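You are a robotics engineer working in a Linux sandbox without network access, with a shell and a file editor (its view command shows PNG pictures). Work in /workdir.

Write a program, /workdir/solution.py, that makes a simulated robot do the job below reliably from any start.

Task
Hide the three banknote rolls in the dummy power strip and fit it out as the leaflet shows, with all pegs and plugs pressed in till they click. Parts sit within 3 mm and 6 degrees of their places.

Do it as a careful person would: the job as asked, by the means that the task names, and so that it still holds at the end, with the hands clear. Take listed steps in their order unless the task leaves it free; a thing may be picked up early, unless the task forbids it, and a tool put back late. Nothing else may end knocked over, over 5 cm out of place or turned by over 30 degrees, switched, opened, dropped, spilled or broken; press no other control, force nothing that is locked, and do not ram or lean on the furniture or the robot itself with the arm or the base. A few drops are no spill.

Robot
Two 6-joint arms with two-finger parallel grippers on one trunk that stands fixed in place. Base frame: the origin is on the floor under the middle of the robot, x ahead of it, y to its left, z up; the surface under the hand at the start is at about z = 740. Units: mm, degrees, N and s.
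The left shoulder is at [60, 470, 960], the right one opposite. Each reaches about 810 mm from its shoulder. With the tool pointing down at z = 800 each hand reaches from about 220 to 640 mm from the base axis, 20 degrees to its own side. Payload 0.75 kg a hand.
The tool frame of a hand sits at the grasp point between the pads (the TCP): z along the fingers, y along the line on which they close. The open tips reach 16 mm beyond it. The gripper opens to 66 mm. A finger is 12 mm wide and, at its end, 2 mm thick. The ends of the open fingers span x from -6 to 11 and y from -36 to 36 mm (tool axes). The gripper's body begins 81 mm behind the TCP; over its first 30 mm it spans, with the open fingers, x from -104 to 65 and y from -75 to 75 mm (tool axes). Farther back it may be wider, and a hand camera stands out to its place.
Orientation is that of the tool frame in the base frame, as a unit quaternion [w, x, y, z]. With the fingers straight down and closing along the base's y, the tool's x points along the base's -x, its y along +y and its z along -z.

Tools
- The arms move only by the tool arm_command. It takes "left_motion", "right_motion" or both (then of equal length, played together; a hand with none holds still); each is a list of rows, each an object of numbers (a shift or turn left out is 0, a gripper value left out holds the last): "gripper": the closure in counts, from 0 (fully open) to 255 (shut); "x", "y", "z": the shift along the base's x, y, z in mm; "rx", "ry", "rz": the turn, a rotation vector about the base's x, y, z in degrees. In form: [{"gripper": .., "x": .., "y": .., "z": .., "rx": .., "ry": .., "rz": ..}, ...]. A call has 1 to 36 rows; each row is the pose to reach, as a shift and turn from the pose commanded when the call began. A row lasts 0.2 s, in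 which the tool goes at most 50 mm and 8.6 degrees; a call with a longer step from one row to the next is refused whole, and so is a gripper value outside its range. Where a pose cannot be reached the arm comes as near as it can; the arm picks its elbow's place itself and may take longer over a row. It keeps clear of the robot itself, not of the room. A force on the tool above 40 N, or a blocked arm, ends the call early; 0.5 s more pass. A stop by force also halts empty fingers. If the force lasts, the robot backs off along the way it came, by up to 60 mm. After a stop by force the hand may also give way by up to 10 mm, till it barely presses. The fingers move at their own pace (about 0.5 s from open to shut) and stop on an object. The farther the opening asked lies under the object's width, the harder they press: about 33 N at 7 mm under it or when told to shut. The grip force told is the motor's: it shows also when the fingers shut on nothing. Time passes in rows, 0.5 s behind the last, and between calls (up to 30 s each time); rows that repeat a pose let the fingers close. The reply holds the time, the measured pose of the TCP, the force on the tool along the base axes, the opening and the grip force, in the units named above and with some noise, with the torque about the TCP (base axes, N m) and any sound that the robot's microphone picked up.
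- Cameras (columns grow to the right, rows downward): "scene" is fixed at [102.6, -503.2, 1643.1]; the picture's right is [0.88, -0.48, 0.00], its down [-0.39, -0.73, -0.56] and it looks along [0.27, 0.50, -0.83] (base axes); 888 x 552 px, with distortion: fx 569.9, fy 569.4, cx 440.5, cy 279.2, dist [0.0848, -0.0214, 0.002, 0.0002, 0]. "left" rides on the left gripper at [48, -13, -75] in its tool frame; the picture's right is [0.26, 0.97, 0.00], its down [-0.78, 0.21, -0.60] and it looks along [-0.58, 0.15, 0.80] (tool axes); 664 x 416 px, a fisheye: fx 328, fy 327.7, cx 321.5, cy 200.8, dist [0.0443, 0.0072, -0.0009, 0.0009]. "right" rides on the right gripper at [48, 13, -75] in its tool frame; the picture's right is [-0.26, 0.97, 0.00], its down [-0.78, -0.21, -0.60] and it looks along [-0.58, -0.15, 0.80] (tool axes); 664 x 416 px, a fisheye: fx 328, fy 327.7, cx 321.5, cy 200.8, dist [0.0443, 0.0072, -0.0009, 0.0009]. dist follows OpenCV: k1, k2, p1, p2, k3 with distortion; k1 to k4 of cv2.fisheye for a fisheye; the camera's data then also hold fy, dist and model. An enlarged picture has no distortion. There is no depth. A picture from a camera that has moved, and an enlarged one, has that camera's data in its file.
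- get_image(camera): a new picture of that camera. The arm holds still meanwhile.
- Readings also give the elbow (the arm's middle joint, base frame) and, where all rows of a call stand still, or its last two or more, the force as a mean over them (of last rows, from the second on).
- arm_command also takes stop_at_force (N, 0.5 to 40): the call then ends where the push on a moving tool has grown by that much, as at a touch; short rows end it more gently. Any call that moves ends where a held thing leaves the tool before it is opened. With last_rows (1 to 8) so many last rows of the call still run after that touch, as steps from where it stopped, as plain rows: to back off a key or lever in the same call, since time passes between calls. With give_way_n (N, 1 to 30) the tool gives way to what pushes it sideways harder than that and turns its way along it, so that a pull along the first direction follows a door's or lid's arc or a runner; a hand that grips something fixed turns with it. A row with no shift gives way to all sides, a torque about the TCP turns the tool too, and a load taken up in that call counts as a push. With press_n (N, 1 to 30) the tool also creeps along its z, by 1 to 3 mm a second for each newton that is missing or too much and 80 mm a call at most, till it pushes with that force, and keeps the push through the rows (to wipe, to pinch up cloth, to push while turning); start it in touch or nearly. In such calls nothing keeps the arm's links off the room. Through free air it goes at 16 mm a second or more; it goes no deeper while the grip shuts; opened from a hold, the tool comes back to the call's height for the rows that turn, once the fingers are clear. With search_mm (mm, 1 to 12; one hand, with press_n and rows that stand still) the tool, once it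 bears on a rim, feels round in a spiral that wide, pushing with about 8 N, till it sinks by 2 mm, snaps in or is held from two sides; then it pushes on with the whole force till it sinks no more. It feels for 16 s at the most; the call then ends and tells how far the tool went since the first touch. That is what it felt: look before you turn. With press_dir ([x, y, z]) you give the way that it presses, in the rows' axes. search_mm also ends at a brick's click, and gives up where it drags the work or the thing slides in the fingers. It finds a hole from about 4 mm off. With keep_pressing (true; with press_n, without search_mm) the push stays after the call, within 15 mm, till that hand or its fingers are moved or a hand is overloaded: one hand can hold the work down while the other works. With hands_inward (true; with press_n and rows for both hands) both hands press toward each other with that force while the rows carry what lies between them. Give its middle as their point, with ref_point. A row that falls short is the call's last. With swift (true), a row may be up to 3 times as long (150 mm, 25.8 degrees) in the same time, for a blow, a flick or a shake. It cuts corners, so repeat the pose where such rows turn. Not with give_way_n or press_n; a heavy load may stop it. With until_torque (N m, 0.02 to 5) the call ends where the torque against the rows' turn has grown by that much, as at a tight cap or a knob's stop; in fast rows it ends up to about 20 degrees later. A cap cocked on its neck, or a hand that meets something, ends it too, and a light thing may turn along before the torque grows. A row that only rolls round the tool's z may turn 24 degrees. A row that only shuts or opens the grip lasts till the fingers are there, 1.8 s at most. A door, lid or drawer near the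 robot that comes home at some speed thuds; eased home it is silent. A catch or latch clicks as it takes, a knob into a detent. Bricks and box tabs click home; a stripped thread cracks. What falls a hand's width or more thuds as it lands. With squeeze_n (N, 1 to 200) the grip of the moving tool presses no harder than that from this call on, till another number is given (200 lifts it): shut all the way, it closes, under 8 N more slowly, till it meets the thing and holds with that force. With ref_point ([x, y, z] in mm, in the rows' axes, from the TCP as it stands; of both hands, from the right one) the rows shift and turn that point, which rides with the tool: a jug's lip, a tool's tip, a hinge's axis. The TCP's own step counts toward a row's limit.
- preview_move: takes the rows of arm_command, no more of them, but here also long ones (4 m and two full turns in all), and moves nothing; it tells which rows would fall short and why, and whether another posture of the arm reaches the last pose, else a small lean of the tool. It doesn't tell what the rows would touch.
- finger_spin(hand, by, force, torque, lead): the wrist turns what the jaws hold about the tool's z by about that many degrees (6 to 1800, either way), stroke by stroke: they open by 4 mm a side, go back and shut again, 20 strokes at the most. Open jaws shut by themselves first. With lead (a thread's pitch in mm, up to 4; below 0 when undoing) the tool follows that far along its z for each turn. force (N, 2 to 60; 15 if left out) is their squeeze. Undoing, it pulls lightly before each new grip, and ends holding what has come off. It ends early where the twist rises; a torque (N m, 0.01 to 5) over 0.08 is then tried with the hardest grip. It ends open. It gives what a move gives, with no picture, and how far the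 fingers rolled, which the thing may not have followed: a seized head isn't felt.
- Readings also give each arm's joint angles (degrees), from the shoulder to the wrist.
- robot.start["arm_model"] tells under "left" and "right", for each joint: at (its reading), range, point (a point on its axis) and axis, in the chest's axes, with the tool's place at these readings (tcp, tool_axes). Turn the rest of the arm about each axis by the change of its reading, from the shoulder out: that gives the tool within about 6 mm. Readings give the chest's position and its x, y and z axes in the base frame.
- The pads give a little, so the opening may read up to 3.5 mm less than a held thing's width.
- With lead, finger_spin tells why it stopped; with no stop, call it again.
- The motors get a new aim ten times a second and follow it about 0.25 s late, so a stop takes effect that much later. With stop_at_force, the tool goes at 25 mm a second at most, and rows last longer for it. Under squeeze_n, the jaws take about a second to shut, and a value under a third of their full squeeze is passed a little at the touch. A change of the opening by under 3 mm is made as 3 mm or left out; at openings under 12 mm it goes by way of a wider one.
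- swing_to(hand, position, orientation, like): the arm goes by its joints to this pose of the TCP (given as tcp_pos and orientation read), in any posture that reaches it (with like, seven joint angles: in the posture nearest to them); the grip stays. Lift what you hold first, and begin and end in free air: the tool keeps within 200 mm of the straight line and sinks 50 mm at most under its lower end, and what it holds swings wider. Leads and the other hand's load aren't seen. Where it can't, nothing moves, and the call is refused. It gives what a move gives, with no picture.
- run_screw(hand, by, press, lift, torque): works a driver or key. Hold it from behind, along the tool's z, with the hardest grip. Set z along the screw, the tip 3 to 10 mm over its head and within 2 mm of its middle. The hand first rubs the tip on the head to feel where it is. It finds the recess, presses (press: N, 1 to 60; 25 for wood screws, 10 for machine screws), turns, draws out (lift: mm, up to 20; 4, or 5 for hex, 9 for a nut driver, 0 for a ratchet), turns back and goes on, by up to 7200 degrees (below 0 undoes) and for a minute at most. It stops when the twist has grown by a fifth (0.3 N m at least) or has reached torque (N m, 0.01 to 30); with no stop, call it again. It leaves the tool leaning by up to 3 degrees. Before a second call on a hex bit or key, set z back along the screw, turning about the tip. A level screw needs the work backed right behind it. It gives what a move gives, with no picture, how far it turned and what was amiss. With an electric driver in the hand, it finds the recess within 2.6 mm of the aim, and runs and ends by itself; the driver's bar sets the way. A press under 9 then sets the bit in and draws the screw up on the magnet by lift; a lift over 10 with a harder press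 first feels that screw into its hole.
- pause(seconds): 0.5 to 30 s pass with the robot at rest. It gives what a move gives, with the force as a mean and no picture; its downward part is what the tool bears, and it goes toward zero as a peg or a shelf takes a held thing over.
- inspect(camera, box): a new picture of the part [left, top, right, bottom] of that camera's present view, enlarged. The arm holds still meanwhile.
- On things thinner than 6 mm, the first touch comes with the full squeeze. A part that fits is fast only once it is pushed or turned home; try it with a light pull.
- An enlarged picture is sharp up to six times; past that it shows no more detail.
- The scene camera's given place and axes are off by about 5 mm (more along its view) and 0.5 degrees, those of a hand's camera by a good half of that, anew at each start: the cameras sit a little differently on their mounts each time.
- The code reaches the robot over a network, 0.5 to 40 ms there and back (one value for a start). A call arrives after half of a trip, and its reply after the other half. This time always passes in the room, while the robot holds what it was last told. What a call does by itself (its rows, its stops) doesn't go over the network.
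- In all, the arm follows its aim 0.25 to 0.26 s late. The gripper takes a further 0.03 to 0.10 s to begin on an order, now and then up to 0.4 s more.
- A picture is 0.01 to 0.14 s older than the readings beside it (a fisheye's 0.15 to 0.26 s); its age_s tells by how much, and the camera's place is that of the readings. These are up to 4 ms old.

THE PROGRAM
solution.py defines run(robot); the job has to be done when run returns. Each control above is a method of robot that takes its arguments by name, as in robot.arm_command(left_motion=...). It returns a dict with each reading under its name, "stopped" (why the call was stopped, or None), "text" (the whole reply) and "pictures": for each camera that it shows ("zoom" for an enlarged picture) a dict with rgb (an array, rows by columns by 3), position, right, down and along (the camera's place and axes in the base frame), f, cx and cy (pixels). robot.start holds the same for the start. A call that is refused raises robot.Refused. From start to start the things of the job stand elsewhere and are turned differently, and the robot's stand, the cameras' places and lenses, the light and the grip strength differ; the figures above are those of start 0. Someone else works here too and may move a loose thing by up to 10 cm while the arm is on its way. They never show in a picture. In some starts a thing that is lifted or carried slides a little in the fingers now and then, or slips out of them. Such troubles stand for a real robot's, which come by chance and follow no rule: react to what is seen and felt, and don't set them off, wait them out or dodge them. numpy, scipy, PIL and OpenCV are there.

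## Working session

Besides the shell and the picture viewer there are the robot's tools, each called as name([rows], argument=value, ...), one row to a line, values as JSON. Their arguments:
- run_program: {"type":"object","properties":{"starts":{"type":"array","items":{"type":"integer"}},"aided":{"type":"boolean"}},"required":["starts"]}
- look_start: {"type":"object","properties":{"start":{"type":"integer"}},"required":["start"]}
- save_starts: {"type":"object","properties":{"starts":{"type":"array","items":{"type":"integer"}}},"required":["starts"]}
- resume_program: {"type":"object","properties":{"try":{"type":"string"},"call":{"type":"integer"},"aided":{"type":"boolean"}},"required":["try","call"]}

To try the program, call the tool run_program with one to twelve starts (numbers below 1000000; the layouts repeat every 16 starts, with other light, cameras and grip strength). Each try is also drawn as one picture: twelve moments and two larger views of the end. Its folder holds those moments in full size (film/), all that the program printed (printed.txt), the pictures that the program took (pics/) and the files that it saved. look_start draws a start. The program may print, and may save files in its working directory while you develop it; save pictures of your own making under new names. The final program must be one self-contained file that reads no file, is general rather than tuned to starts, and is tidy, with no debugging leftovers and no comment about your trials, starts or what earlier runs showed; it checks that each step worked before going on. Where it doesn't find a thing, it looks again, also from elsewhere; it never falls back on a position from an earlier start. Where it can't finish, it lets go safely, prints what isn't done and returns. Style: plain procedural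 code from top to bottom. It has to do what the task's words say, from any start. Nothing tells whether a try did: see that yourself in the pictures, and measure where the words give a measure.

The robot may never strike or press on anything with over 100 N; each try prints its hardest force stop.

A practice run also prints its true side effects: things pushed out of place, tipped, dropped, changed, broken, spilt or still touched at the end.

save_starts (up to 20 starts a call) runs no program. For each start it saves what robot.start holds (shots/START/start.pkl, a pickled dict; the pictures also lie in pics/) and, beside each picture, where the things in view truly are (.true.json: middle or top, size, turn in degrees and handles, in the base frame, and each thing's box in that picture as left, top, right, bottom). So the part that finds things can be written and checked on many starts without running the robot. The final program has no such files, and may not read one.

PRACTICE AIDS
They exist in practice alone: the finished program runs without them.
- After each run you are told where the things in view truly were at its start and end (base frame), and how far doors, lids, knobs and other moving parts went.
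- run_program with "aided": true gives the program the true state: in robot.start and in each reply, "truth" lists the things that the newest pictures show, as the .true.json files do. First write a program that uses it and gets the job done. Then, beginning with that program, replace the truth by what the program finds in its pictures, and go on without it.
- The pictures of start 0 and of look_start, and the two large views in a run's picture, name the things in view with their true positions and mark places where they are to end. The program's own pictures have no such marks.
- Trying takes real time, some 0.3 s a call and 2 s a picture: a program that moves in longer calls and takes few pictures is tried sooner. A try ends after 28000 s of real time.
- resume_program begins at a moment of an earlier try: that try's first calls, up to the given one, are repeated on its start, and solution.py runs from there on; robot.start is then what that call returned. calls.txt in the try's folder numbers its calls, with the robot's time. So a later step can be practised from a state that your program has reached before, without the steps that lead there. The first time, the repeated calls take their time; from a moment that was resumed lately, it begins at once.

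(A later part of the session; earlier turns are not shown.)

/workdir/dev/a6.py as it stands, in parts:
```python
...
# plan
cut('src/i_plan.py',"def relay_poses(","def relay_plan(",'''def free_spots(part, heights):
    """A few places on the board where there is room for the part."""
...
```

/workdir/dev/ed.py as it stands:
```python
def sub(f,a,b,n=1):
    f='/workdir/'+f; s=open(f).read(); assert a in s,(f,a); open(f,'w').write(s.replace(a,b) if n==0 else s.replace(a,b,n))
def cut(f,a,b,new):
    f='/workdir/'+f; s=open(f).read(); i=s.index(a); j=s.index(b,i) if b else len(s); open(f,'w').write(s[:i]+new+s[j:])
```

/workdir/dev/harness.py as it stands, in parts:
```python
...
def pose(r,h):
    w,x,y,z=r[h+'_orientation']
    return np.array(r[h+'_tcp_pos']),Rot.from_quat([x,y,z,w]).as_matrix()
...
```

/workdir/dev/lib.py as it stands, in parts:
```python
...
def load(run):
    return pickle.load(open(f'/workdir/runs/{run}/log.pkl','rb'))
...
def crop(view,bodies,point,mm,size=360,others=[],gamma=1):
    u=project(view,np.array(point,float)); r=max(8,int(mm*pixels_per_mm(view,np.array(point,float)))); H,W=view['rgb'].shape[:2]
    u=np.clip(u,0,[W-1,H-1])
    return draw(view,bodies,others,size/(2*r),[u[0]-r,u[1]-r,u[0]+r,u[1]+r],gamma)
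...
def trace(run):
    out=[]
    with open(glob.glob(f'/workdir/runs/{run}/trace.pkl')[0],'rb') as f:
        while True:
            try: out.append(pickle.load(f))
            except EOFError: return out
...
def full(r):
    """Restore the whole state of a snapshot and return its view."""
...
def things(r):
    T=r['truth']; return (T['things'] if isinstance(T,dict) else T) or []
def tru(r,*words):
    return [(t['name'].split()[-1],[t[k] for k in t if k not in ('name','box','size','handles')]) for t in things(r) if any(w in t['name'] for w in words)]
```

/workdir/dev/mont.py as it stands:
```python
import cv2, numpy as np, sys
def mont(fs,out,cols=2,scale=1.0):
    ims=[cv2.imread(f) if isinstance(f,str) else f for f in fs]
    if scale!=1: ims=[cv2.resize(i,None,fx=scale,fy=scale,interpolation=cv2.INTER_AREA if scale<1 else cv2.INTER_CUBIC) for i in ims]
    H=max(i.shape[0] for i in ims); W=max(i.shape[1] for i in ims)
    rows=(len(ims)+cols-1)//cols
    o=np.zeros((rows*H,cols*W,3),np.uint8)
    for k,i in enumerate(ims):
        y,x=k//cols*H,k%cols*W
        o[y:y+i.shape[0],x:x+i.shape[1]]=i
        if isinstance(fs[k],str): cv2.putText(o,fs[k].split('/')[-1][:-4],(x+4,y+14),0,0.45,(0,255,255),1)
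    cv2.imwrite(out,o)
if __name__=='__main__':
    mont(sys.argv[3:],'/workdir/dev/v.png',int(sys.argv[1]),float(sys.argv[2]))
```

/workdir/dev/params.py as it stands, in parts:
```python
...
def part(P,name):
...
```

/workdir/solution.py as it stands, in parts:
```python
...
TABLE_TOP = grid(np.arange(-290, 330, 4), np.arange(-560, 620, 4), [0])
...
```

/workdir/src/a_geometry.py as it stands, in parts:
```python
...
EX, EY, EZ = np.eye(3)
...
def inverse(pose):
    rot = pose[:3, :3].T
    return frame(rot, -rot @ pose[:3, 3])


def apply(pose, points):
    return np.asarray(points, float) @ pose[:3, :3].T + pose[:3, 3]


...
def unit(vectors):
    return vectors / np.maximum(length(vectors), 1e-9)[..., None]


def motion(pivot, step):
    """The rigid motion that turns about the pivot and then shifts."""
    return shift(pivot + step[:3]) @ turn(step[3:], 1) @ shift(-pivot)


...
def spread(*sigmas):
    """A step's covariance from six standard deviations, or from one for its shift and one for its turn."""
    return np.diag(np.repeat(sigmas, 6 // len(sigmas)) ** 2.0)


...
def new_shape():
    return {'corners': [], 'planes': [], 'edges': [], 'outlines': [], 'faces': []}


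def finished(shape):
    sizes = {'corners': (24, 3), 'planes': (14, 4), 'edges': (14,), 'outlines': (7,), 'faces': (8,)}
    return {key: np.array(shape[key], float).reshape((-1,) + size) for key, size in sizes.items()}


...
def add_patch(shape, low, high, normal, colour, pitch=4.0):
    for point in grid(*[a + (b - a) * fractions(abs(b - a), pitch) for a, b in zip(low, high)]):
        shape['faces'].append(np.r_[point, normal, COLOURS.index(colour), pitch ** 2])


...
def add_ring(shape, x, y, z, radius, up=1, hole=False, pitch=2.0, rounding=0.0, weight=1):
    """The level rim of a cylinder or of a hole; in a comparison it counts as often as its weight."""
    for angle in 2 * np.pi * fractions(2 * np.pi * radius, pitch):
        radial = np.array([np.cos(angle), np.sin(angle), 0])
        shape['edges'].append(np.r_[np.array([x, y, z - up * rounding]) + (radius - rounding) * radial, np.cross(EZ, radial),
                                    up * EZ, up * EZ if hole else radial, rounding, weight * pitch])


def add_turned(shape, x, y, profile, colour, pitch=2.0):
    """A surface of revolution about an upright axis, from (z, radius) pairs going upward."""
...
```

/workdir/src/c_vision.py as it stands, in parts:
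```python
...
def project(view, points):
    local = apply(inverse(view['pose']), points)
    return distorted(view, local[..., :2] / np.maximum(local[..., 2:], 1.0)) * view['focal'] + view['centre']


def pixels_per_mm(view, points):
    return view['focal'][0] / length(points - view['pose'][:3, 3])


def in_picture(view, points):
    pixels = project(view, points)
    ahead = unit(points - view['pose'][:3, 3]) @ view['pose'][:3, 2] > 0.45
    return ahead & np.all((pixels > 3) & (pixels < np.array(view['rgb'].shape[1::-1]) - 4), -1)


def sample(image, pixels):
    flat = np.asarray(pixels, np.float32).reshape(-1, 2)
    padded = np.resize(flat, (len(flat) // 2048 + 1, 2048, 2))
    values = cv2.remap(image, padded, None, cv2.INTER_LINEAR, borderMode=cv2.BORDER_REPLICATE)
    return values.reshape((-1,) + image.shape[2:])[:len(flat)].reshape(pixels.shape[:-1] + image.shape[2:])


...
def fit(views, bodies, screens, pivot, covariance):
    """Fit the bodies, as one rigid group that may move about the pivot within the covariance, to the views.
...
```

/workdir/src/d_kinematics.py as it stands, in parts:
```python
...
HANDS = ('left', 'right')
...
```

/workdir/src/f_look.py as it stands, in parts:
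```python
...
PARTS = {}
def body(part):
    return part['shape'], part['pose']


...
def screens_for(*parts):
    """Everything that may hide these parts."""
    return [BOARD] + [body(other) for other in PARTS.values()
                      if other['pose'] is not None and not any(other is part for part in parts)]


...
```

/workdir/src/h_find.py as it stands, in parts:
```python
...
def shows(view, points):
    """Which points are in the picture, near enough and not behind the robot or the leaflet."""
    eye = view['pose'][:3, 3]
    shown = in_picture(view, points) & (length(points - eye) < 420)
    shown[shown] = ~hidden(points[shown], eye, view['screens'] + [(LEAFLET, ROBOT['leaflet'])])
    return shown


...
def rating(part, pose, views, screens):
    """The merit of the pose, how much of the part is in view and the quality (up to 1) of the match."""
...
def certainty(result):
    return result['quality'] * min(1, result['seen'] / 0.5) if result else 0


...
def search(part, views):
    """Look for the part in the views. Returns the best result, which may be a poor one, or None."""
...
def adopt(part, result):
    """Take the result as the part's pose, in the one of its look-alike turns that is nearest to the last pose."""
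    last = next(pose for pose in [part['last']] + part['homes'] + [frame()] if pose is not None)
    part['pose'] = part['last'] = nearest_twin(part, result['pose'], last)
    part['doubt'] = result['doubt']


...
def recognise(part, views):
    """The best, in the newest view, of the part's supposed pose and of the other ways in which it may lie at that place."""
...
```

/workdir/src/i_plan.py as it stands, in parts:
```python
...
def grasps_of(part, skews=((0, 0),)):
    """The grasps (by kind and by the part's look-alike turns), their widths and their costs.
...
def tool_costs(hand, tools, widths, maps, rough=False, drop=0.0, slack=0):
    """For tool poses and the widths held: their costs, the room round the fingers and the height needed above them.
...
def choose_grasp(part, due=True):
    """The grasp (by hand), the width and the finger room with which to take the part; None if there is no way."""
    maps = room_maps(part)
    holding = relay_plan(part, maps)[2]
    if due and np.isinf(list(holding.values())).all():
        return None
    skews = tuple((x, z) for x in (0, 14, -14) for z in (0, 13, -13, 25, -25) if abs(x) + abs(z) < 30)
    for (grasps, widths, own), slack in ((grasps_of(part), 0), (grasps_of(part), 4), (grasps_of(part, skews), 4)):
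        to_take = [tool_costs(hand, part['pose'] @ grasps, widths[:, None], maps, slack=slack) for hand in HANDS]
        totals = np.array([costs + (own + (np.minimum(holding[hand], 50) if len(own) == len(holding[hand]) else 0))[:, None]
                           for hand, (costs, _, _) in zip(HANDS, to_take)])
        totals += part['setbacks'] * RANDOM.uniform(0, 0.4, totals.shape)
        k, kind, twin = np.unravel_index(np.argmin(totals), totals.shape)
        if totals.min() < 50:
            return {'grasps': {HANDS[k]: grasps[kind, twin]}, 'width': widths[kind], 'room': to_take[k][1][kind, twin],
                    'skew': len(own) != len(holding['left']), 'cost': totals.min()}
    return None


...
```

```bash
cd /workdir/dev; export OMP_NUM_THREADS=1; cat > t5.py <<'E'
from lib import *
def say(*a): pass
T=trace('029_start30')
V=[];n=0;ims=[]
for r in T:
    if r['call']>1335 and r['tag']=='at' and n<14:
        v=full(r); v['shown']=shows(v,TABLE_TOP+10*EZ); V=V[-2:]+[v]; p=PARTS['roll 3']; n+=1
        if p['pose'] is not None:
            res=recognise(p,V); print(r['call'],p['pose'][:3,3],'->','%.2f'%res['quality'],res['pose'][:3,3],res['pose'][:3,2]); 
        else:
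            res=search(p,V); print(r['call'],'search',res and ('%.2f'%certainty(res),res['pose'][:3,3],res['pose'][:3,2]))
        if res and certainty(res)>.6:
            adopt(p,res); pl=choose_grasp(p); print('    ',pl and (pl['cost'],pl['room'],pl['skew'])); ims.append(crop(v,[body(p)],p['pose'][:3,3],70,300,screens_for(p),.7))
mont(ims[:8],'v.png',4,1)
E
python t5.py
```

```text
1337 [ -3.85 -83.68  21.84] -> 0.83 [ -4.41 -79.97  21.29] [ 0.13 -0.97 -0.2 ]
     None
1341 [ -4.21 -79.76  20.98] -> 0.90 [ -3.85 -79.81  21.11] [ 0.13 -0.97 -0.21]
     None
1345 [ -3.85 -79.83  21.23] -> 0.76 [ -4.22 -83.31  21.35] [ 0.13 -0.97 -0.18]
     None
1347 [ -4.25 -82.5   21.29] -> 0.76 [ -4.   -84.95  21.42] [ 0.11 -0.99 -0.12]
     None
1351 [ -4.46 -84.55  22.5 ] -> 0.75 [ -5.14 -82.24  22.53] [ 0.12 -0.98 -0.16]
     None
1353 [ -5.1  -80.98  22.39] -> 0.76 [ -2.87 -83.77  18.79] [ 0.14 -0.97 -0.19]
     None
1358 [ -3.03 -83.05  19.5 ] -> 0.89 [ -3.9  -79.48  19.72] [ 0.13 -0.98 -0.15]
     None
1362 [ -3.88 -79.47  19.91] -> 0.86 [ -4.06 -79.66  20.55] [ 0.14 -0.97 -0.22]
     None
1367 [ -4.18 -79.73  20.75] -> -0.33 [ -4.18 -79.73  20.75] [ 0.14 -0.97 -0.22]
1370 [ -4.18 -79.73  20.75] -> 0.81 [ -3.75 -80.24  21.07] [ 0.13 -0.99 -0.  ]
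     (np.float64(7.9092236598465355), np.int64(0), False)
1373 search ('0.83', array([ -3.94, -79.51,  20.82]), array([ 0.13, -0.97, -0.22]))
     None
1375 search ('0.83', array([ -3.94, -79.51,  20.82]), array([ 0.13, -0.97, -0.22]))
     None
1377 search ('0.50', array([-21.69, -49.89,  41.71]), array([ 0.11, -0.99, -0.12]))
1380 search ('0.72', array([ -4.7 , -79.05,  20.73]), array([ 0.16, -0.96, -0.22]))
     None
```

View /workdir/dev/v.png

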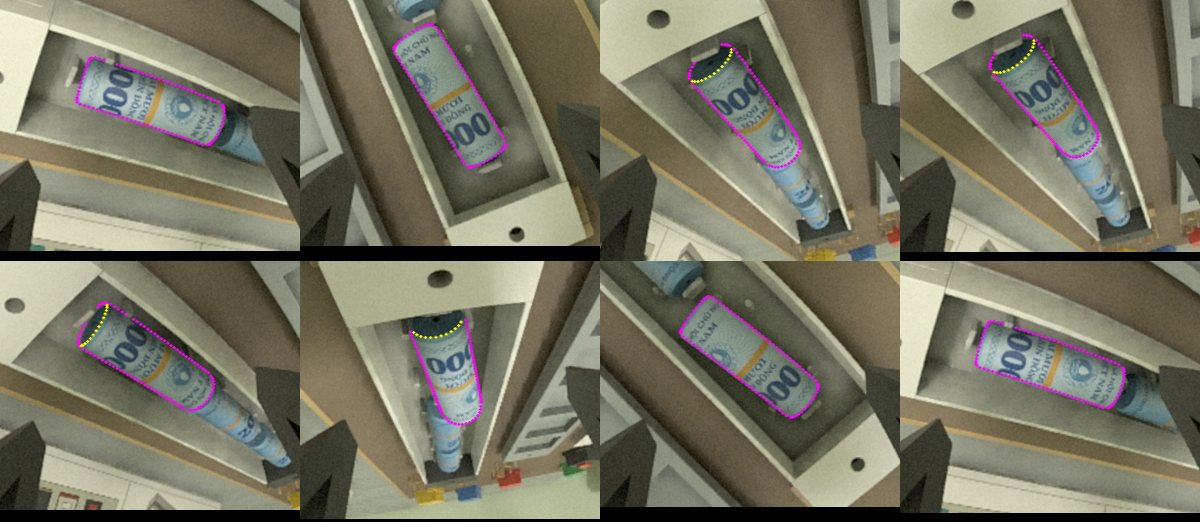

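```bash
cd /workdir/dev; export OMP_NUM_THREADS=1; cat > a15.py <<'E'
from ed import *
P='src/i_plan.py'
sub(P,'''    """The grasp (by hand), the width and the finger room with which to take the part; None if there is no way."""
''','''    """The grasp (by hand), the width and the finger room with which to take the part; None if there is no way.

    Where the part lies badly, the arm may go nearer its bounds, the jaws may be skew or the fingers may brush what is beside it.
    """
''')
sub(P,'''    for (grasps, widths, own), slack in ((grasps_of(part), 0), (grasps_of(part), 4), (grasps_of(part, skews), 4)):
        to_take = [tool_costs(hand, part['pose'] @ grasps, widths[:, None], maps, slack=slack) for hand in HANDS]
        totals = np.array([costs + (own + (np.minimum(holding[hand], 50) if len(own) == len(holding[hand]) else 0))[:, None]
                           for hand, (costs, _, _) in zip(HANDS, to_take)])
''','''    for slack, skew, brush in ((0, False, 0), (4, False, 0), (4, True, 0), (4, False, 6)):
        grasps, widths, own = grasps_of(part, skews) if skew else grasps_of(part)
        to_take = [tool_costs(hand, part['pose'] @ grasps, widths[:, None] - brush, maps, slack=slack) for hand in HANDS]
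        totals = np.array([costs + brush + (own + (0 if skew else np.minimum(holding[hand], 50)))[:, None]
                           for hand, (costs, _, _) in zip(HANDS, to_take)])
''')
sub(P,'''            return {'grasps': {HANDS[k]: grasps[kind, twin]}, 'width': widths[kind], 'room': to_take[k][1][kind, twin],
                    'skew': len(own) != len(holding['left']), 'cost': totals.min()}
''','''            return {'grasps': {HANDS[k]: grasps[kind, twin]}, 'width': widths[kind], 'room': to_take[k][1][kind, twin] - brush,
                    'skew': skew, 'cost': totals.min()}
''')
E
python a15.py; python t5.py
```

```text
1337 [ -3.85 -83.68  21.84] -> 0.83 [ -4.41 -79.97  21.29] [ 0.13 -0.97 -0.2 ]
     (np.float64(13.241282143667817), np.int64(-4), False)
1341 [ -4.21 -79.76  20.98] -> 0.90 [ -3.85 -79.81  21.11] [ 0.13 -0.97 -0.21]
     (np.float64(13.997743963882703), np.int64(-6), False)
1345 [ -3.85 -79.83  21.23] -> 0.70 [ -4.45 -81.72  21.7 ] [ 0.15 -0.96 -0.24]
     (np.float64(13.87686592617004), np.int64(-6), False)
1347 [ -4.25 -82.5   21.29] -> 0.72 [ -4.82 -82.95  23.13] [ 0.12 -0.98 -0.15]
     (np.float64(13.287719085985016), np.int64(-6), False)
1351 [ -4.46 -84.55  22.5 ] -> 0.77 [ -5.17 -81.09  22.5 ] [ 0.1  -0.99 -0.12]
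     (np.float64(13.22450479947388), np.int64(-6), False)
1353 [ -5.1  -80.98  22.39] -> 0.67 [ -2.85 -84.16  19.02] [ 0.13 -0.98 -0.11]
     (np.float64(17.490593122236643), np.int64(-6), False)
1358 [ -3.03 -83.05  19.5 ] -> 0.88 [ -3.86 -79.47  19.71] [ 0.13 -0.98 -0.15]
     None
1362 [ -3.88 -79.47  19.91] -> 0.85 [ -4.13 -79.68  20.66] [ 0.14 -0.97 -0.22]
     None
1367 [ -4.18 -79.73  20.75] -> -0.33 [ -4.18 -79.73  20.75] [ 0.14 -0.97 -0.22]
1370 [ -4.18 -79.73  20.75] -> 0.83 [ -3.94 -79.51  20.82] [ 0.13 -0.97 -0.22]
     (np.float64(13.1986272616258), np.int64(-4), False)
1373 search ('0.83', array([ -3.94, -79.51,  20.82]), array([ 0.13, -0.97, -0.22]))
     (np.float64(19.00408236062626), np.int64(-4), False)
1375 search ('0.83', array([ -3.94, -79.51,  20.82]), array([ 0.13, -0.97, -0.22]))
     (np.float64(22.000671749261386), np.int64(-4), False)
1377 search ('0.44', array([-20.77, -46.35,  40.96]), array([ 0.01,  1.  , -0.  ]))
1380 search ('0.72', array([ -4.7 , -79.04,  20.73]), array([ 0.16, -0.96, -0.22]))
     None
```

```bash
cd /workdir/dev; export OMP_NUM_THREADS=1; cat > a16.py <<'E'
from ed import *
P='src/i_plan.py'
sub(P,"(4, True, 0), (4, False, 6)):","(4, True, 0), (4, False, min(12, 4 * part['setbacks']))):")
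E
python a16.py; python t5.py | grep -v "^13"; cat > t6.py <<'E'
from lib import *
K=pickle.load(open('nl.pkl','rb'))
import collections
print(collections.Counter((r['tag']) for _,r in K)); print(collections.Counter(run for run,r in K))
for run,r in K:
    if run=='029_start25' and r['tag']=='load':
        p=r['parts']['night light']['pose']; t=tru(r,'night')
        print(r['call'],r['hand'],p[:3,3],p[:3,2],'tilt %.1f'%np.degrees(np.arccos(p[2,2])),t)
E
python t6.py | head -60
```

```text
     (np.float64(18.559418893750767), np.int64(-12), False)
     (np.float64(18.39505981626417), np.int64(-12), False)
     (np.float64(18.52686592617004), np.int64(-8), False)
     (np.float64(17.495820986696017), np.int64(-10), False)
     (np.float64(17.720796804993505), np.int64(-12), False)
     (np.float64(18.772781160766332), np.int64(-12), False)
     (np.float64(18.537184231877593), np.int64(-12), False)
     (np.float64(18.606592832868056), np.int64(-12), False)
     (np.float64(18.310065198860208), np.int64(-12), False)
     (np.float64(18.285722784567962), np.int64(-10), False)
     (np.float64(18.68474677485388), np.int64(-10), False)
     (np.float64(19.268191606164013), np.int64(-12), False)
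Counter({'load': 285, 'watch': 141, 'at': 57})
Counter({'027_start5': 71, '029_start25': 44, '028_start14': 31, '029_start19': 29, '027_start1': 28, '028_start11': 19, '028_start9': 19, '028_start7': 17, '027_start10': 16, '027_start3': 16, '028_start5': 16, '028_start6': 16, '029_start17': 16, '029_start22': 16, '029_start26': 16, '029_start24': 12, '028_start8': 10, '029_start20': 10, '027_start0': 9, '027_start2': 9, '027_start4': 9, '028_start12': 9, '028_start15': 9, '029_start16': 9, '029_start18': 9, '029_start21': 9, '029_start29': 9})
757 right [  29.28 -183.54   54.82] [-0.8  -0.59 -0.13] tilt 97.5 [('light', [[599.0, -90.0, 801.0], -165.0, 98, [776.0, 826.0]])]
759 right [-163.78  -98.23   50.38] [-1.   -0.   -0.06] tilt 93.2 [('light', [[403.0, 0.0, 796.0], -139.0, 93, [774.0, 819.0]])]
764 right [-162.86 -101.52   31.47] [-1.    0.   -0.05] tilt 92.7 [('light', [[405.0, -3.0, 778.0], -141.0, 93, [756.0, 801.0]])]
768 right [-163.24 -100.64   22.92] [-1.   -0.   -0.05] tilt 92.8 [('light', [[404.0, -2.0, 770.0], -140.0, 93, [748.0, 792.0]])]
789 left [-164.86 -100.86   47.43] [-1.    0.    0.02] tilt 89.1 [('light', [[402.0, -1.0, 797.0], -159.0, 97, [773.0, 821.0]])]
791 left [ -0.95 -52.42 104.35] [ 0.01 -0.01  1.  ] tilt 1.1 [('light', [[577.0, 49.0, 863.0], 88.0, 9, [829.0, 897.0]])]
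796 left [  1.63 -53.1   90.39] [ 0.01 -0.    1.  ] tilt 0.7 [('light', [[580.0, 48.0, 849.0], 87.0, 8, [815.0, 882.0]])]
800 left [ -0.18 -53.17  80.51] [0.01 0.01 1.  ] tilt 0.8 [('light', [[578.0, 48.0, 839.0], 87.0, 8, [805.0, 872.0]])]
809 left [ -0.3  -54.71  83.15] [-0.  0.  1.] tilt 0.1 [('light', [[578.0, 47.0, 841.0], 87.0, 8, [808.0, 875.0]])]
834 left [ -0.17 -52.42  82.54] [-0.01  0.01  1.  ] tilt 0.7 [('light', [[578.0, 49.0, 840.0], 81.0, 8, [807.0, 874.0]])]
847 left [ -0.9  -53.94  83.3 ] [0. 0. 1.] tilt 0.2 [('light', [[577.0, 47.0, 841.0], 96.0, 8, [807.0, 875.0]])]
872 left [ -2.42 -53.63  82.47] [ 0. -0.  1.] tilt 0.3 [('light', [[575.0, 47.0, 841.0], 101.0, 9, [807.0, 875.0]])]
885 left [ -0.06 -52.89  82.1 ] [-0.    0.01  1.  ] tilt 0.4 [('light', [[579.0, 48.0, 840.0], 71.0, 8, [806.0, 873.0]])]
912 left [  0.73 -52.78 108.83] [-0.    0.01  1.  ] tilt 0.5 [('light', [[579.0, 47.0, 866.0], 87.0, 8, [833.0, 900.0]])]
916 left [ -0.45 -53.48  89.93] [ 0.01 -0.    1.  ] tilt 0.5 [('light', [[578.0, 47.0, 847.0], 86.0, 9, [814.0, 881.0]])]
918 left [ -0.21 -53.75  82.18] [ 0. -0.  1.] tilt 0.1 [('light', [[578.0, 46.0, 840.0], 86.0, 9, [806.0, 873.0]])]
931 left [  0.56 -53.15  83.08] [-0. -0.  1.] tilt 0.2 [('light', [[579.0, 47.0, 841.0], 86.0, 9, [807.0, 874.0]])]
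956 left [ -0.63 -53.96  81.32] [-0.  0.  1.] tilt 0.3 [('light', [[578.0, 46.0, 839.0], 81.0, 8, [805.0, 872.0]])]
969 left [ -0.51 -52.01  81.27] [-0.   -0.01  1.  ] tilt 0.4 [('light', [[578.0, 48.0, 838.0], 95.0, 7, [805.0, 872.0]])]
994 left [  0.43 -54.86  69.27] [ 0.03 -0.14  0.99] tilt 8.1 [('light', [[579.0, 42.0, 828.0], 87.0, 5, [795.0, 861.0]])]
998 left [-170.73  -22.61   55.97] [-1.    0.03 -0.04] tilt 92.0 [('light', [[404.0, 78.0, 803.0], -87.0, 89, [776.0, 830.0]])]
1003 left [-163.14  -20.05   33.34] [-1.   -0.01 -0.05] tilt 93.0 [('light', [[411.0, 80.0, 781.0], -88.0, 90, [754.0, 807.0]])]
1007 left [-162.78  -20.53   25.28] [-1.   -0.01 -0.06] tilt 93.3 [('light', [[411.0, 79.0, 773.0], -89.0, 91, [746.0, 799.0]])]
1028 left [-157.18  -10.24   47.53] [-1.   -0.06  0.01] tilt 89.4 [('light', [[411.0, 88.0, 795.0], -87.0, 90, [773.0, 817.0]])]
1030 left [  2.66 -53.57 105.56] [ 0.   -0.02  1.  ] tilt 1.0 [('light', [[581.0, 45.0, 864.0], 86.0, 1, [833.0, 895.0]])]
1034 left [  0.65 -53.51  90.68] [ 0.02 -0.01  1.  ] tilt 1.0 [('light', [[579.0, 45.0, 849.0], 86.0, 1, [818.0, 880.0]])]
1038 left [  0.91 -53.94  82.82] [ 0.02 -0.01  1.  ] tilt 1.4 [('light', [[580.0, 45.0, 841.0], 86.0, 2, [810.0, 872.0]])]
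1047 left [  0.93 -53.98  73.49] [ 0.03 -0.    1.  ] tilt 1.5 [('light', [[580.0, 45.0, 832.0], 87.0, 2, [801.0, 863.0]])]
```

```bash
cd /workdir/dev; export OMP_NUM_THREADS=1; cat > t6.py <<'E'
from lib import *
K=pickle.load(open('nl.pkl','rb')); ims=[]
for run,r in K:
    if run=='029_start25' and r['call'] in (778,782,785,789,796,1034) or run=='029_start25' and 770<r['call']<789:
        v=full(r); p=PARTS['night light']
        if p['pose'] is None: continue
        print(r['call'],r['tag'],p['pose'][:3,2],tru(r,'night'))
        c=apply(p['pose'],(0,0,15))
        ims.append(crop(v,[body(p)],c,38,400,screens_for(p),.7))
mont(ims[:8],'v.png',4,1)
E
python t6.py
```

```text
777 at [-1.   -0.01 -0.05] [('light', [[404.0, -1.0, 769.0], -160.0, 97, [744.0, 793.0]])]
780 watch [-1.   -0.01 -0.05] [('light', [[404.0, -1.0, 769.0], -160.0, 97, [744.0, 793.0]])]
784 watch [-1.   -0.01 -0.06] [('light', [[404.0, -1.0, 769.0], -160.0, 97, [744.0, 793.0]])]
789 load [-1.    0.    0.02] [('light', [[402.0, -1.0, 797.0], -159.0, 97, [773.0, 821.0]])]
796 load [ 0.01 -0.    1.  ] [('light', [[580.0, 48.0, 849.0], 87.0, 8, [815.0, 882.0]])]
1034 load [ 0.02 -0.01  1.  ] [('light', [[579.0, 45.0, 849.0], 86.0, 1, [818.0, 880.0]])]
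```

View /workdir/dev/v.png

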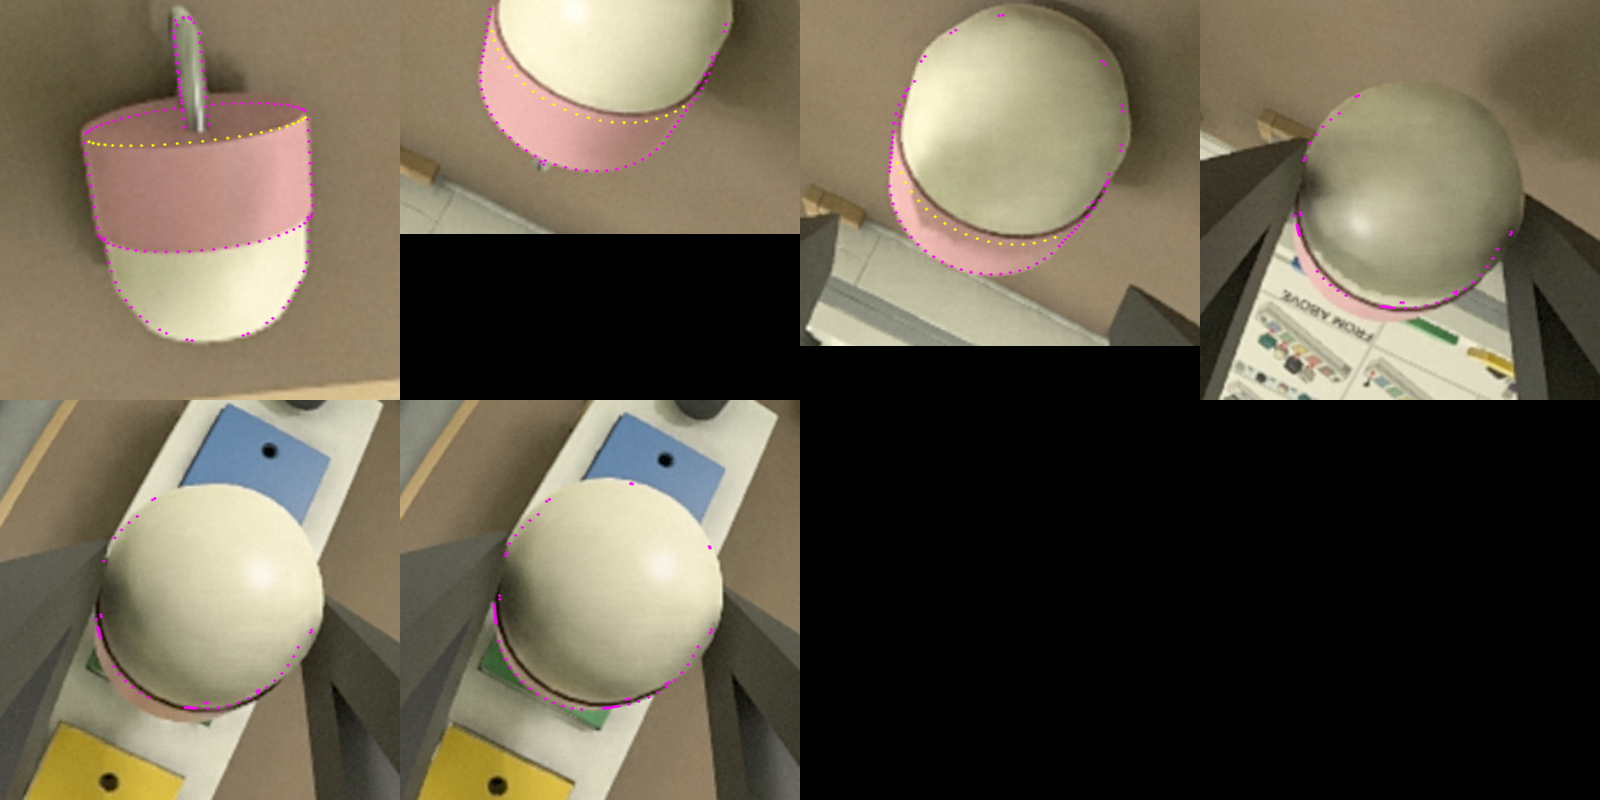

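```bash
cd /workdir/dev; export OMP_NUM_THREADS=1; cat > t7.py <<'E'
from lib import *
def say(*a): pass
K=pickle.load(open('nl.pkl','rb'))
def nl(R=19,h=23,sr=18.9,sz=18.6,op=2,seam=True,ball=True,Rb=19.2,top=18,sp=2):
    shape = new_shape()
    for side in (-1, 1):
        add_turned(shape, 0, 9.5 * side, [(-19, 0.8), (-17, 2), (0, 2)], 'grey', 1.5)
        add_ring(shape, 0, 9.5 * side, -19, 0.8, -1, pitch=1)
    dome = [(h + R * np.sin(a), R * np.cos(a)) for a in np.radians(np.arange(0, 89, 11))]
    add_turned(shape, 0, 0, [(0, 20), (top, 20)], 'pink')
    add_turned(shape, 0, 0, [(top, R)] + dome, 'white')
    add_ring(shape, 0, 0, 0, 20, -1)
    add_ring(shape, 0, 0, top, 20, pitch=op)
    if seam: add_ring(shape,0,0,sz,sr,hole=True,pitch=sp)
    if ball: add_ring(shape,0,0,h+Rb,Rb,rounding=Rb)
    add_patch(shape, (-13, -13, 0), (13, 13, 0), -EZ, 'pink', 6)
    return finished(shape)
S=[]; last=None
for run,r in K:
    t=tru(r,'night')
    if not t or r['parts']['night light']['pose'] is None: continue
    key=(run,r['tag'],r['hand'],t[0][1][2]//30)
    if key==last: continue
    last=key; S.append((run,r,t[0][1][2]))
def views():
    for run,r,tilt in S:
        v=full(r); yield run,r,tilt,v,PARTS['night light']
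def test(label,**kw):
    sh=nl(**kw); E={'load':[],'watch':[],'at':[]}; Q=[]; bad=[]
    for run,r,tilt,v,p in views():
        p['shape']=sh; pose=p['pose']; c=apply(pose,(0,0,20))
        for k in range(2):
            st=fit([v],[(sh,pose)],screens_for(p),c,spread(1.2,4))[0]; pose=motion(c,st)@pose
        e=np.degrees(np.arccos(pose[2,2]))-tilt
        if abs(e)<25: E[r['tag']].append(e); Q.append(rating(p,pose,[v],screens_for(p))[2])
        if abs(e)>4: bad.append((run[-7:],r['call'],r['tag'][0],tilt,round(e)))
    print(label,{k:'%d rms %.2f mean %.2f'%(len(x),np.sqrt(np.mean(np.square(x))),np.mean(x)) for k,x in E.items()},'q %.3f'%np.mean(Q),bad,flush=True)
if __name__=='__main__':
    print(len(S))
    test('old',seam=False,ball=False)
    test('ball',seam=False)
    test('both')
    test('both op6',op=6)
E
time python t7.py
```

```text
223
old {'load': '82 rms 3.27 mean -0.40', 'watch': '84 rms 1.74 mean 0.67', 'at': '57 rms 1.11 mean -0.29'} q 0.893 [('_start1', 966, 'l', 2, 12), ('start10', 231, 'l', 90, -5), ('_start2', 697, 'l', 90, -6), ('_start4', 1235, 'l', 97, -7), ('_start5', 1033, 'l', 97, -5), ('start14', 942, 'l', 97, -6), ('start14', 1073, 'w', 4, 4), ('_start7', 1011, 'w', 0, 4), ('start16', 882, 'a', 0, 4), ('start17', 1034, 'w', 0, 4), ('start18', 859, 'l', 90, -9), ('start18', 894, 'w', 0, 5), ('start24', 881, 'l', 97, -6), ('start25', 789, 'l', 97, -10), ('start25', 791, 'l', 9, -8), ('start26', 229, 'l', 90, -5), ('start26', 1069, 'l', 90, -10)]
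ball {'load': '82 rms 3.73 mean -0.04', 'watch': '84 rms 2.11 mean 0.83', 'at': '57 rms 2.30 mean -0.36'} q 0.887 [('_start0', 982, 'a', 0, 7), ('_start1', 966, 'l', 2, 13), ('_start1', 1208, 'l', 1, 6), ('start10', 231, 'l', 90, -6), ('_start2', 697, 'l', 90, -6), ('_start5', 1352, 'l', 90, -5), ('start11', 839, 'a', 4, 5), ('start12', 839, 'w', 1, 5), ('start14', 942, 'l', 97, -6), ('_start5', 963, 'l', 97, -8), ('_start5', 965, 'l', 0, 9), ('_start7', 963, 'l', 1, 7), ('_start9', 820, 'l', 97, -9), ('_start9', 853, 'w', 4, 8), ('start18', 859, 'l', 90, -7), ('start19', 1094, 'w', 2, 5), ('start20', 934, 'w', 2, 5), ('start22', 802, 'l', 97, -4), ('start24', 922, 'a', 4, 8), ('start25', 789, 'l', 97, -10), ('start25', 791, 'l', 9, -8), ('start25', 1030, 'l', 1, 4), ('start25', 1062, 'w', 4, 5), ('start26', 229, 'l', 90, -4), ('start29', 935, 'l', 90, -11), ('start29', 937, 'l', 1, 5)]
both {'load': '82 rms 4.41 mean -1.13', 'watch': '84 rms 1.78 mean 0.07', 'at': '57 rms 2.12 mean -0.45'} q 0.882 [('_start0', 982, 'a', 0, 6), ('_start1', 966, 'l', 2, 12), ('start10', 231, 'l', 90, -6), ('_start2', 697, 'l', 90, -6), ('_start5', 1033, 'l', 97, -6), ('_start5', 1352, 'l', 90, -9), ('_start5', 1749, 'w', 0, 5), ('start11', 839, 'a', 4, 7), ('start14', 942, 'l', 97, -6), ('start14', 1000, 'a', 5, 4), ('start14', 1024, 'a', 4, 4), ('start15', 871, 'l', 1, 13), ('_start5', 963, 'l', 97, -10), ('_start7', 961, 'l', 98, -6), ('_start9', 822, 'l', 2, 7), ('_start9', 853, 'w', 4, 8), ('start17', 998, 'l', 97, -9), ('start18', 859, 'l', 90, -9), ('start19', 1094, 'w', 2, 5), ('start24', 881, 'l', 97, -7), ('start25', 789, 'l', 97, -10), ('start25', 791, 'l', 9, -7), ('start25', 998, 'l', 89, -6), ('start25', 1028, 'l', 90, -5), ('start25', 1062, 'w', 4, 5), ('start26', 229, 'l',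 90, -5), ('start26', 1069, 'l', 90, -13), ('start29', 935, 'l', 90, -7), ('start29', 937, 'l', 1, 9)]
both op6 {'load': '82 rms 3.86 mean -1.38', 'watch': '84 rms 1.48 mean -0.61', 'at': '57 rms 1.62 mean -1.09'} q 0.882 [('_start1', 966, 'l', 2, 12), ('start10', 231, 'l', 90, -6), ('_start2', 697, 'l', 90, -7), ('_start5', 1033, 'l', 97, -12), ('_start5', 1352, 'l', 90, -8), ('_start5', 1385, 'l', 4, 5), ('start14', 942, 'l', 97, -5), ('_start5', 963, 'l', 97, -10), ('_start7', 961, 'l', 98, -12), ('_start9', 853, 'w', 4, 4), ('start24', 881, 'l', 97, -8), ('start25', 789, 'l', 97, -10), ('start25', 791, 'l', 9, -7), ('start25', 998, 'l', 89, -5), ('start25', 1028, 'l', 90, -5), ('start26', 229, 'l', 90, -6), ('start29', 935, 'l', 90, -8)]
real	1m28.979s
user	1m22.051s
sys	0m6.077s
```

```bash
cd /workdir/dev; export OMP_NUM_THREADS=1; cat > t8.py <<'E'
from t7 import *
print([t for t in things(K[0][1]) if 'night' in t['name']])
ims=[]; C=[]
for run,r in K:
    if r['parts']['night light']['pose'] is None: continue
    v=full(r); p=PARTS['night light']; c=apply(p['pose'],(0,0,20)); s=unit(v['pose'][:3,3]-c); a=s@p['pose'][:3,2]
    if in_picture(v,apply(p['pose'],p['points'])).all() and abs(a)<.25: C.append((-pixels_per_mm(v,c),a,run,r))
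C.sort(key=lambda x:x[0]); print(len(C)); seen=set()
for ppm,a,run,r in C:
    if (run,r['tag']) in seen or len(ims)>=8: continue
    seen.add((run,r['tag']))
    v=full(r); p=PARTS['night light']; c=apply(p['pose'],(0,0,20)); print(run,r['call'],r['tag'],ppm,a,p['pose'][2,2],tru(r,'night'))
    ims.append(crop(v,[body(p)],c,30,450,screens_for(p),.7))
mont(ims,'v.png',4,1)
E
python t8.py
```

```text
[{'name': 'night light', 'centre': [508.0, -240.0, 779.0], 'size': [40.0, 40.0, 61.0], 'yaw': -90.0, 'tilt': 0, 'foot_top_z': [749.0, 810.0]}]
27
027_start3 1102 load -3.681008473075681 0.24959924914987122 -0.04415129548726779 [('light', [[402.0, -75.0, 771.0], 154.0, 93, [741.0, 800.0]])]
029_start19 941 load -3.460665843858411 0.08794200639426379 -0.0478303465667313 [('light', [[395.0, -73.0, 771.0], -147.0, 95, [740.0, 802.0]])]
029_start17 975 load -3.392644394085738 0.04196428716840474 -0.056137354805531225 [('light', [[413.0, -134.0, 771.0], 172.0, 95, [748.0, 794.0]])]
027_start3 1085 watch -2.794788974788242 0.18226878906081578 0.0027294906316304123 [('light', [[575.0, -199.0, 768.0], 64.0, 90, [743.0, 793.0]])]
027_start1 1163 watch -2.7572007056587218 0.21256397165033802 -0.12599143341322774 [('light', [[354.0, -140.0, 769.0], -84.0, 97, [738.0, 799.0]])]
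028_start5 918 watch -2.6811905295279246 -0.046062774425134206 -0.1202339716290575 [('light', [[596.0, -199.0, 769.0], -38.0, 97, [741.0, 796.0]])]
029_start17 959 watch -2.665957198037213 0.020108685586082416 0.010320396102619537 [('light', [[589.0, -151.0, 768.0], -11.0, 90, [747.0, 789.0]])]
029_start19 921 watch -2.640694122206592 0.14277627797834952 0.0003464747710966709 [('light', [[575.0, -199.0, 768.0], 64.0, 90, [743.0, 793.0]])]
```

View /workdir/dev/v.png

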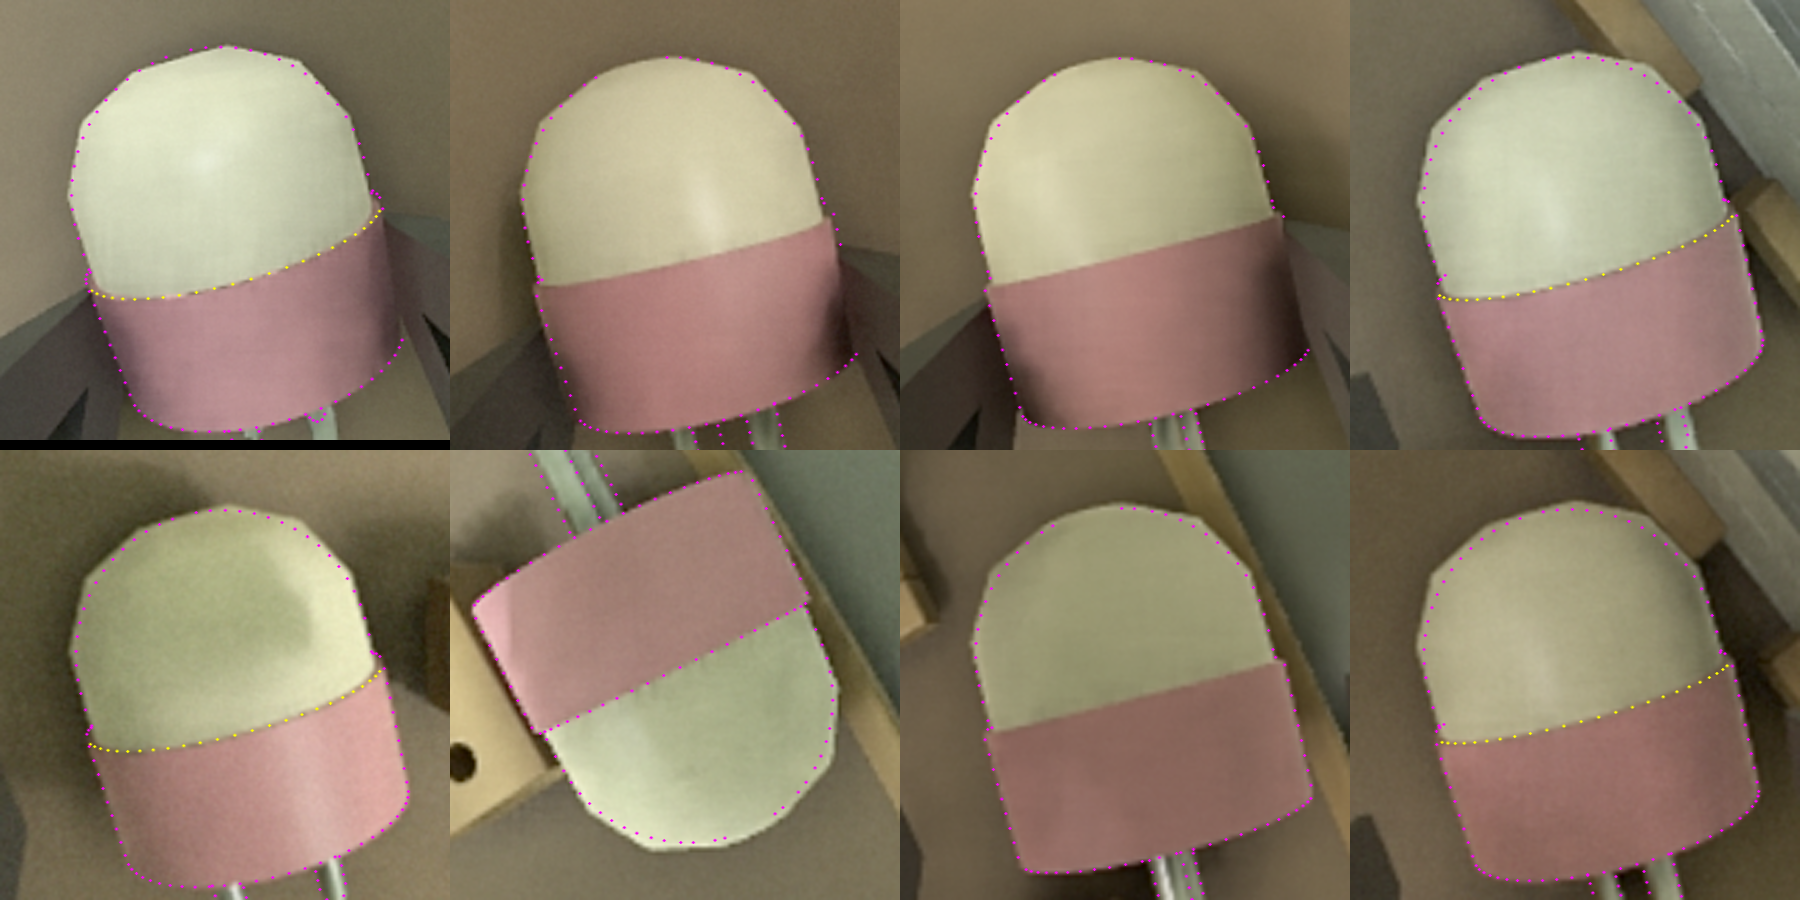

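```bash
cd /workdir/dev; export OMP_NUM_THREADS=1; cat > t9.py <<'E'
from t7 import *
ims=[]; A=[]
Z,Rr=np.arange(46,12,-.1),np.arange(0,24,.1); an=np.radians(np.arange(0,360,4))
for run,r in K:
    if r['parts']['night light']['pose'] is None: continue
    v=full(r); p=PARTS['night light']; c=apply(p['pose'],(0,0,20)); s=unit(v['pose'][:3,3]-c); a=s@p['pose'][:3,2]
    if not(in_picture(v,apply(p['pose'],p['points'])).all() and abs(a)<.3): continue
    # base-only fit
    sh=new_shape(); add_turned(sh,0,0,[(0,20),(18,20)],'pink'); add_ring(sh,0,0,0,20,-1); add_ring(sh,0,0,18,20); add_turned(sh,0,0,[(18,19),(28,17.8),(37,11)],'white'); sh['outlines']=sh['outlines'][:9]
    sh=finished(sh); pose=p['pose']
    st=fit([v],[(sh,pose)],screens_for(p),c,spread(.7,.5))[0]; pose=motion(c,st)@pose
    g=v['rgb'][...,1].copy(); out=[]
    side=unit(np.cross(apply(inverse(pose),v['pose'][:3,3]),EZ))
    for sg in (-1,1):
        an2=an[(np.c_[np.cos(an),np.sin(an)]@side[:2])*sg>-.3]
        P=np.stack(np.broadcast_arrays(Rr[None,:,None]*np.cos(an2),Rr[None,:,None]*np.sin(an2),Z[:,None,None]),-1)
        out.append(sample(g,project(v,apply(pose,P))).min(-1))
    m=np.hstack([out[0][:,::-1],out[1]]); inside=np.median(m[130:200,180:300]); outside=np.median(m[5:30,40:100])
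    if inside>1.3*outside: A.append(np.clip((m-outside)/(inside-outside),0,1)); ims.append(cv2.cvtColor((255*A[-1]).astype(np.uint8),8))
M=np.median(A,0); M=(M[:,240:]+M[:,:240][:,::-1])/2; print(len(A))
for i in range(30,290,10):
    row=M[i]; k=np.argmax(np.abs(np.diff(cv2.GaussianBlur(row[None],(0,0),2)[0]))); print('z %.0f r %.1f'%(Z[i],Rr[k]),end='; ')
print()
for j in range(0,170,10):
    col=M[:,j]; k=np.argmax(np.diff(cv2.GaussianBlur(col[None],(0,0),2)[0])); print('r %.0f z %.1f'%(Rr[j],Z[k]),end='; ')
mont([cv2.cvtColor((255*np.median(A,0)).astype(np.uint8),8)]+ims[:7],'v.png',4,1)
E
python t9.py
```

```text
34
z 43 r 2.2; z 42 r 1.2; z 41 r 6.7; z 40 r 8.5; z 39 r 10.6; z 38 r 12.9; z 37 r 14.2; z 36 r 14.7; z 35 r 15.2; z 34 r 15.9; z 33 r 16.4; z 32 r 17.0; z 31 r 17.6; z 30 r 18.1; z 29 r 18.5; z 28 r 18.6; z 27 r 18.5; z 26 r 18.6; z 25 r 18.6; z 24 r 18.7; z 23 r 18.8; z 22 r 18.8; z 21 r 18.8; z 20 r 18.8; z 19 r 18.9; z 18 r 18.9; 
r 0 z 42.4; r 1 z 42.2; r 2 z 42.0; r 3 z 41.8; r 4 z 41.7; r 5 z 41.6; r 6 z 41.6; r 7 z 41.0; r 8 z 40.5; r 9 z 39.9; r 10 z 39.4; r 11 z 39.0; r 12 z 38.7; r 13 z 38.1; r 14 z 37.6; r 15 z 35.7; r 16 z 34.3; 
```

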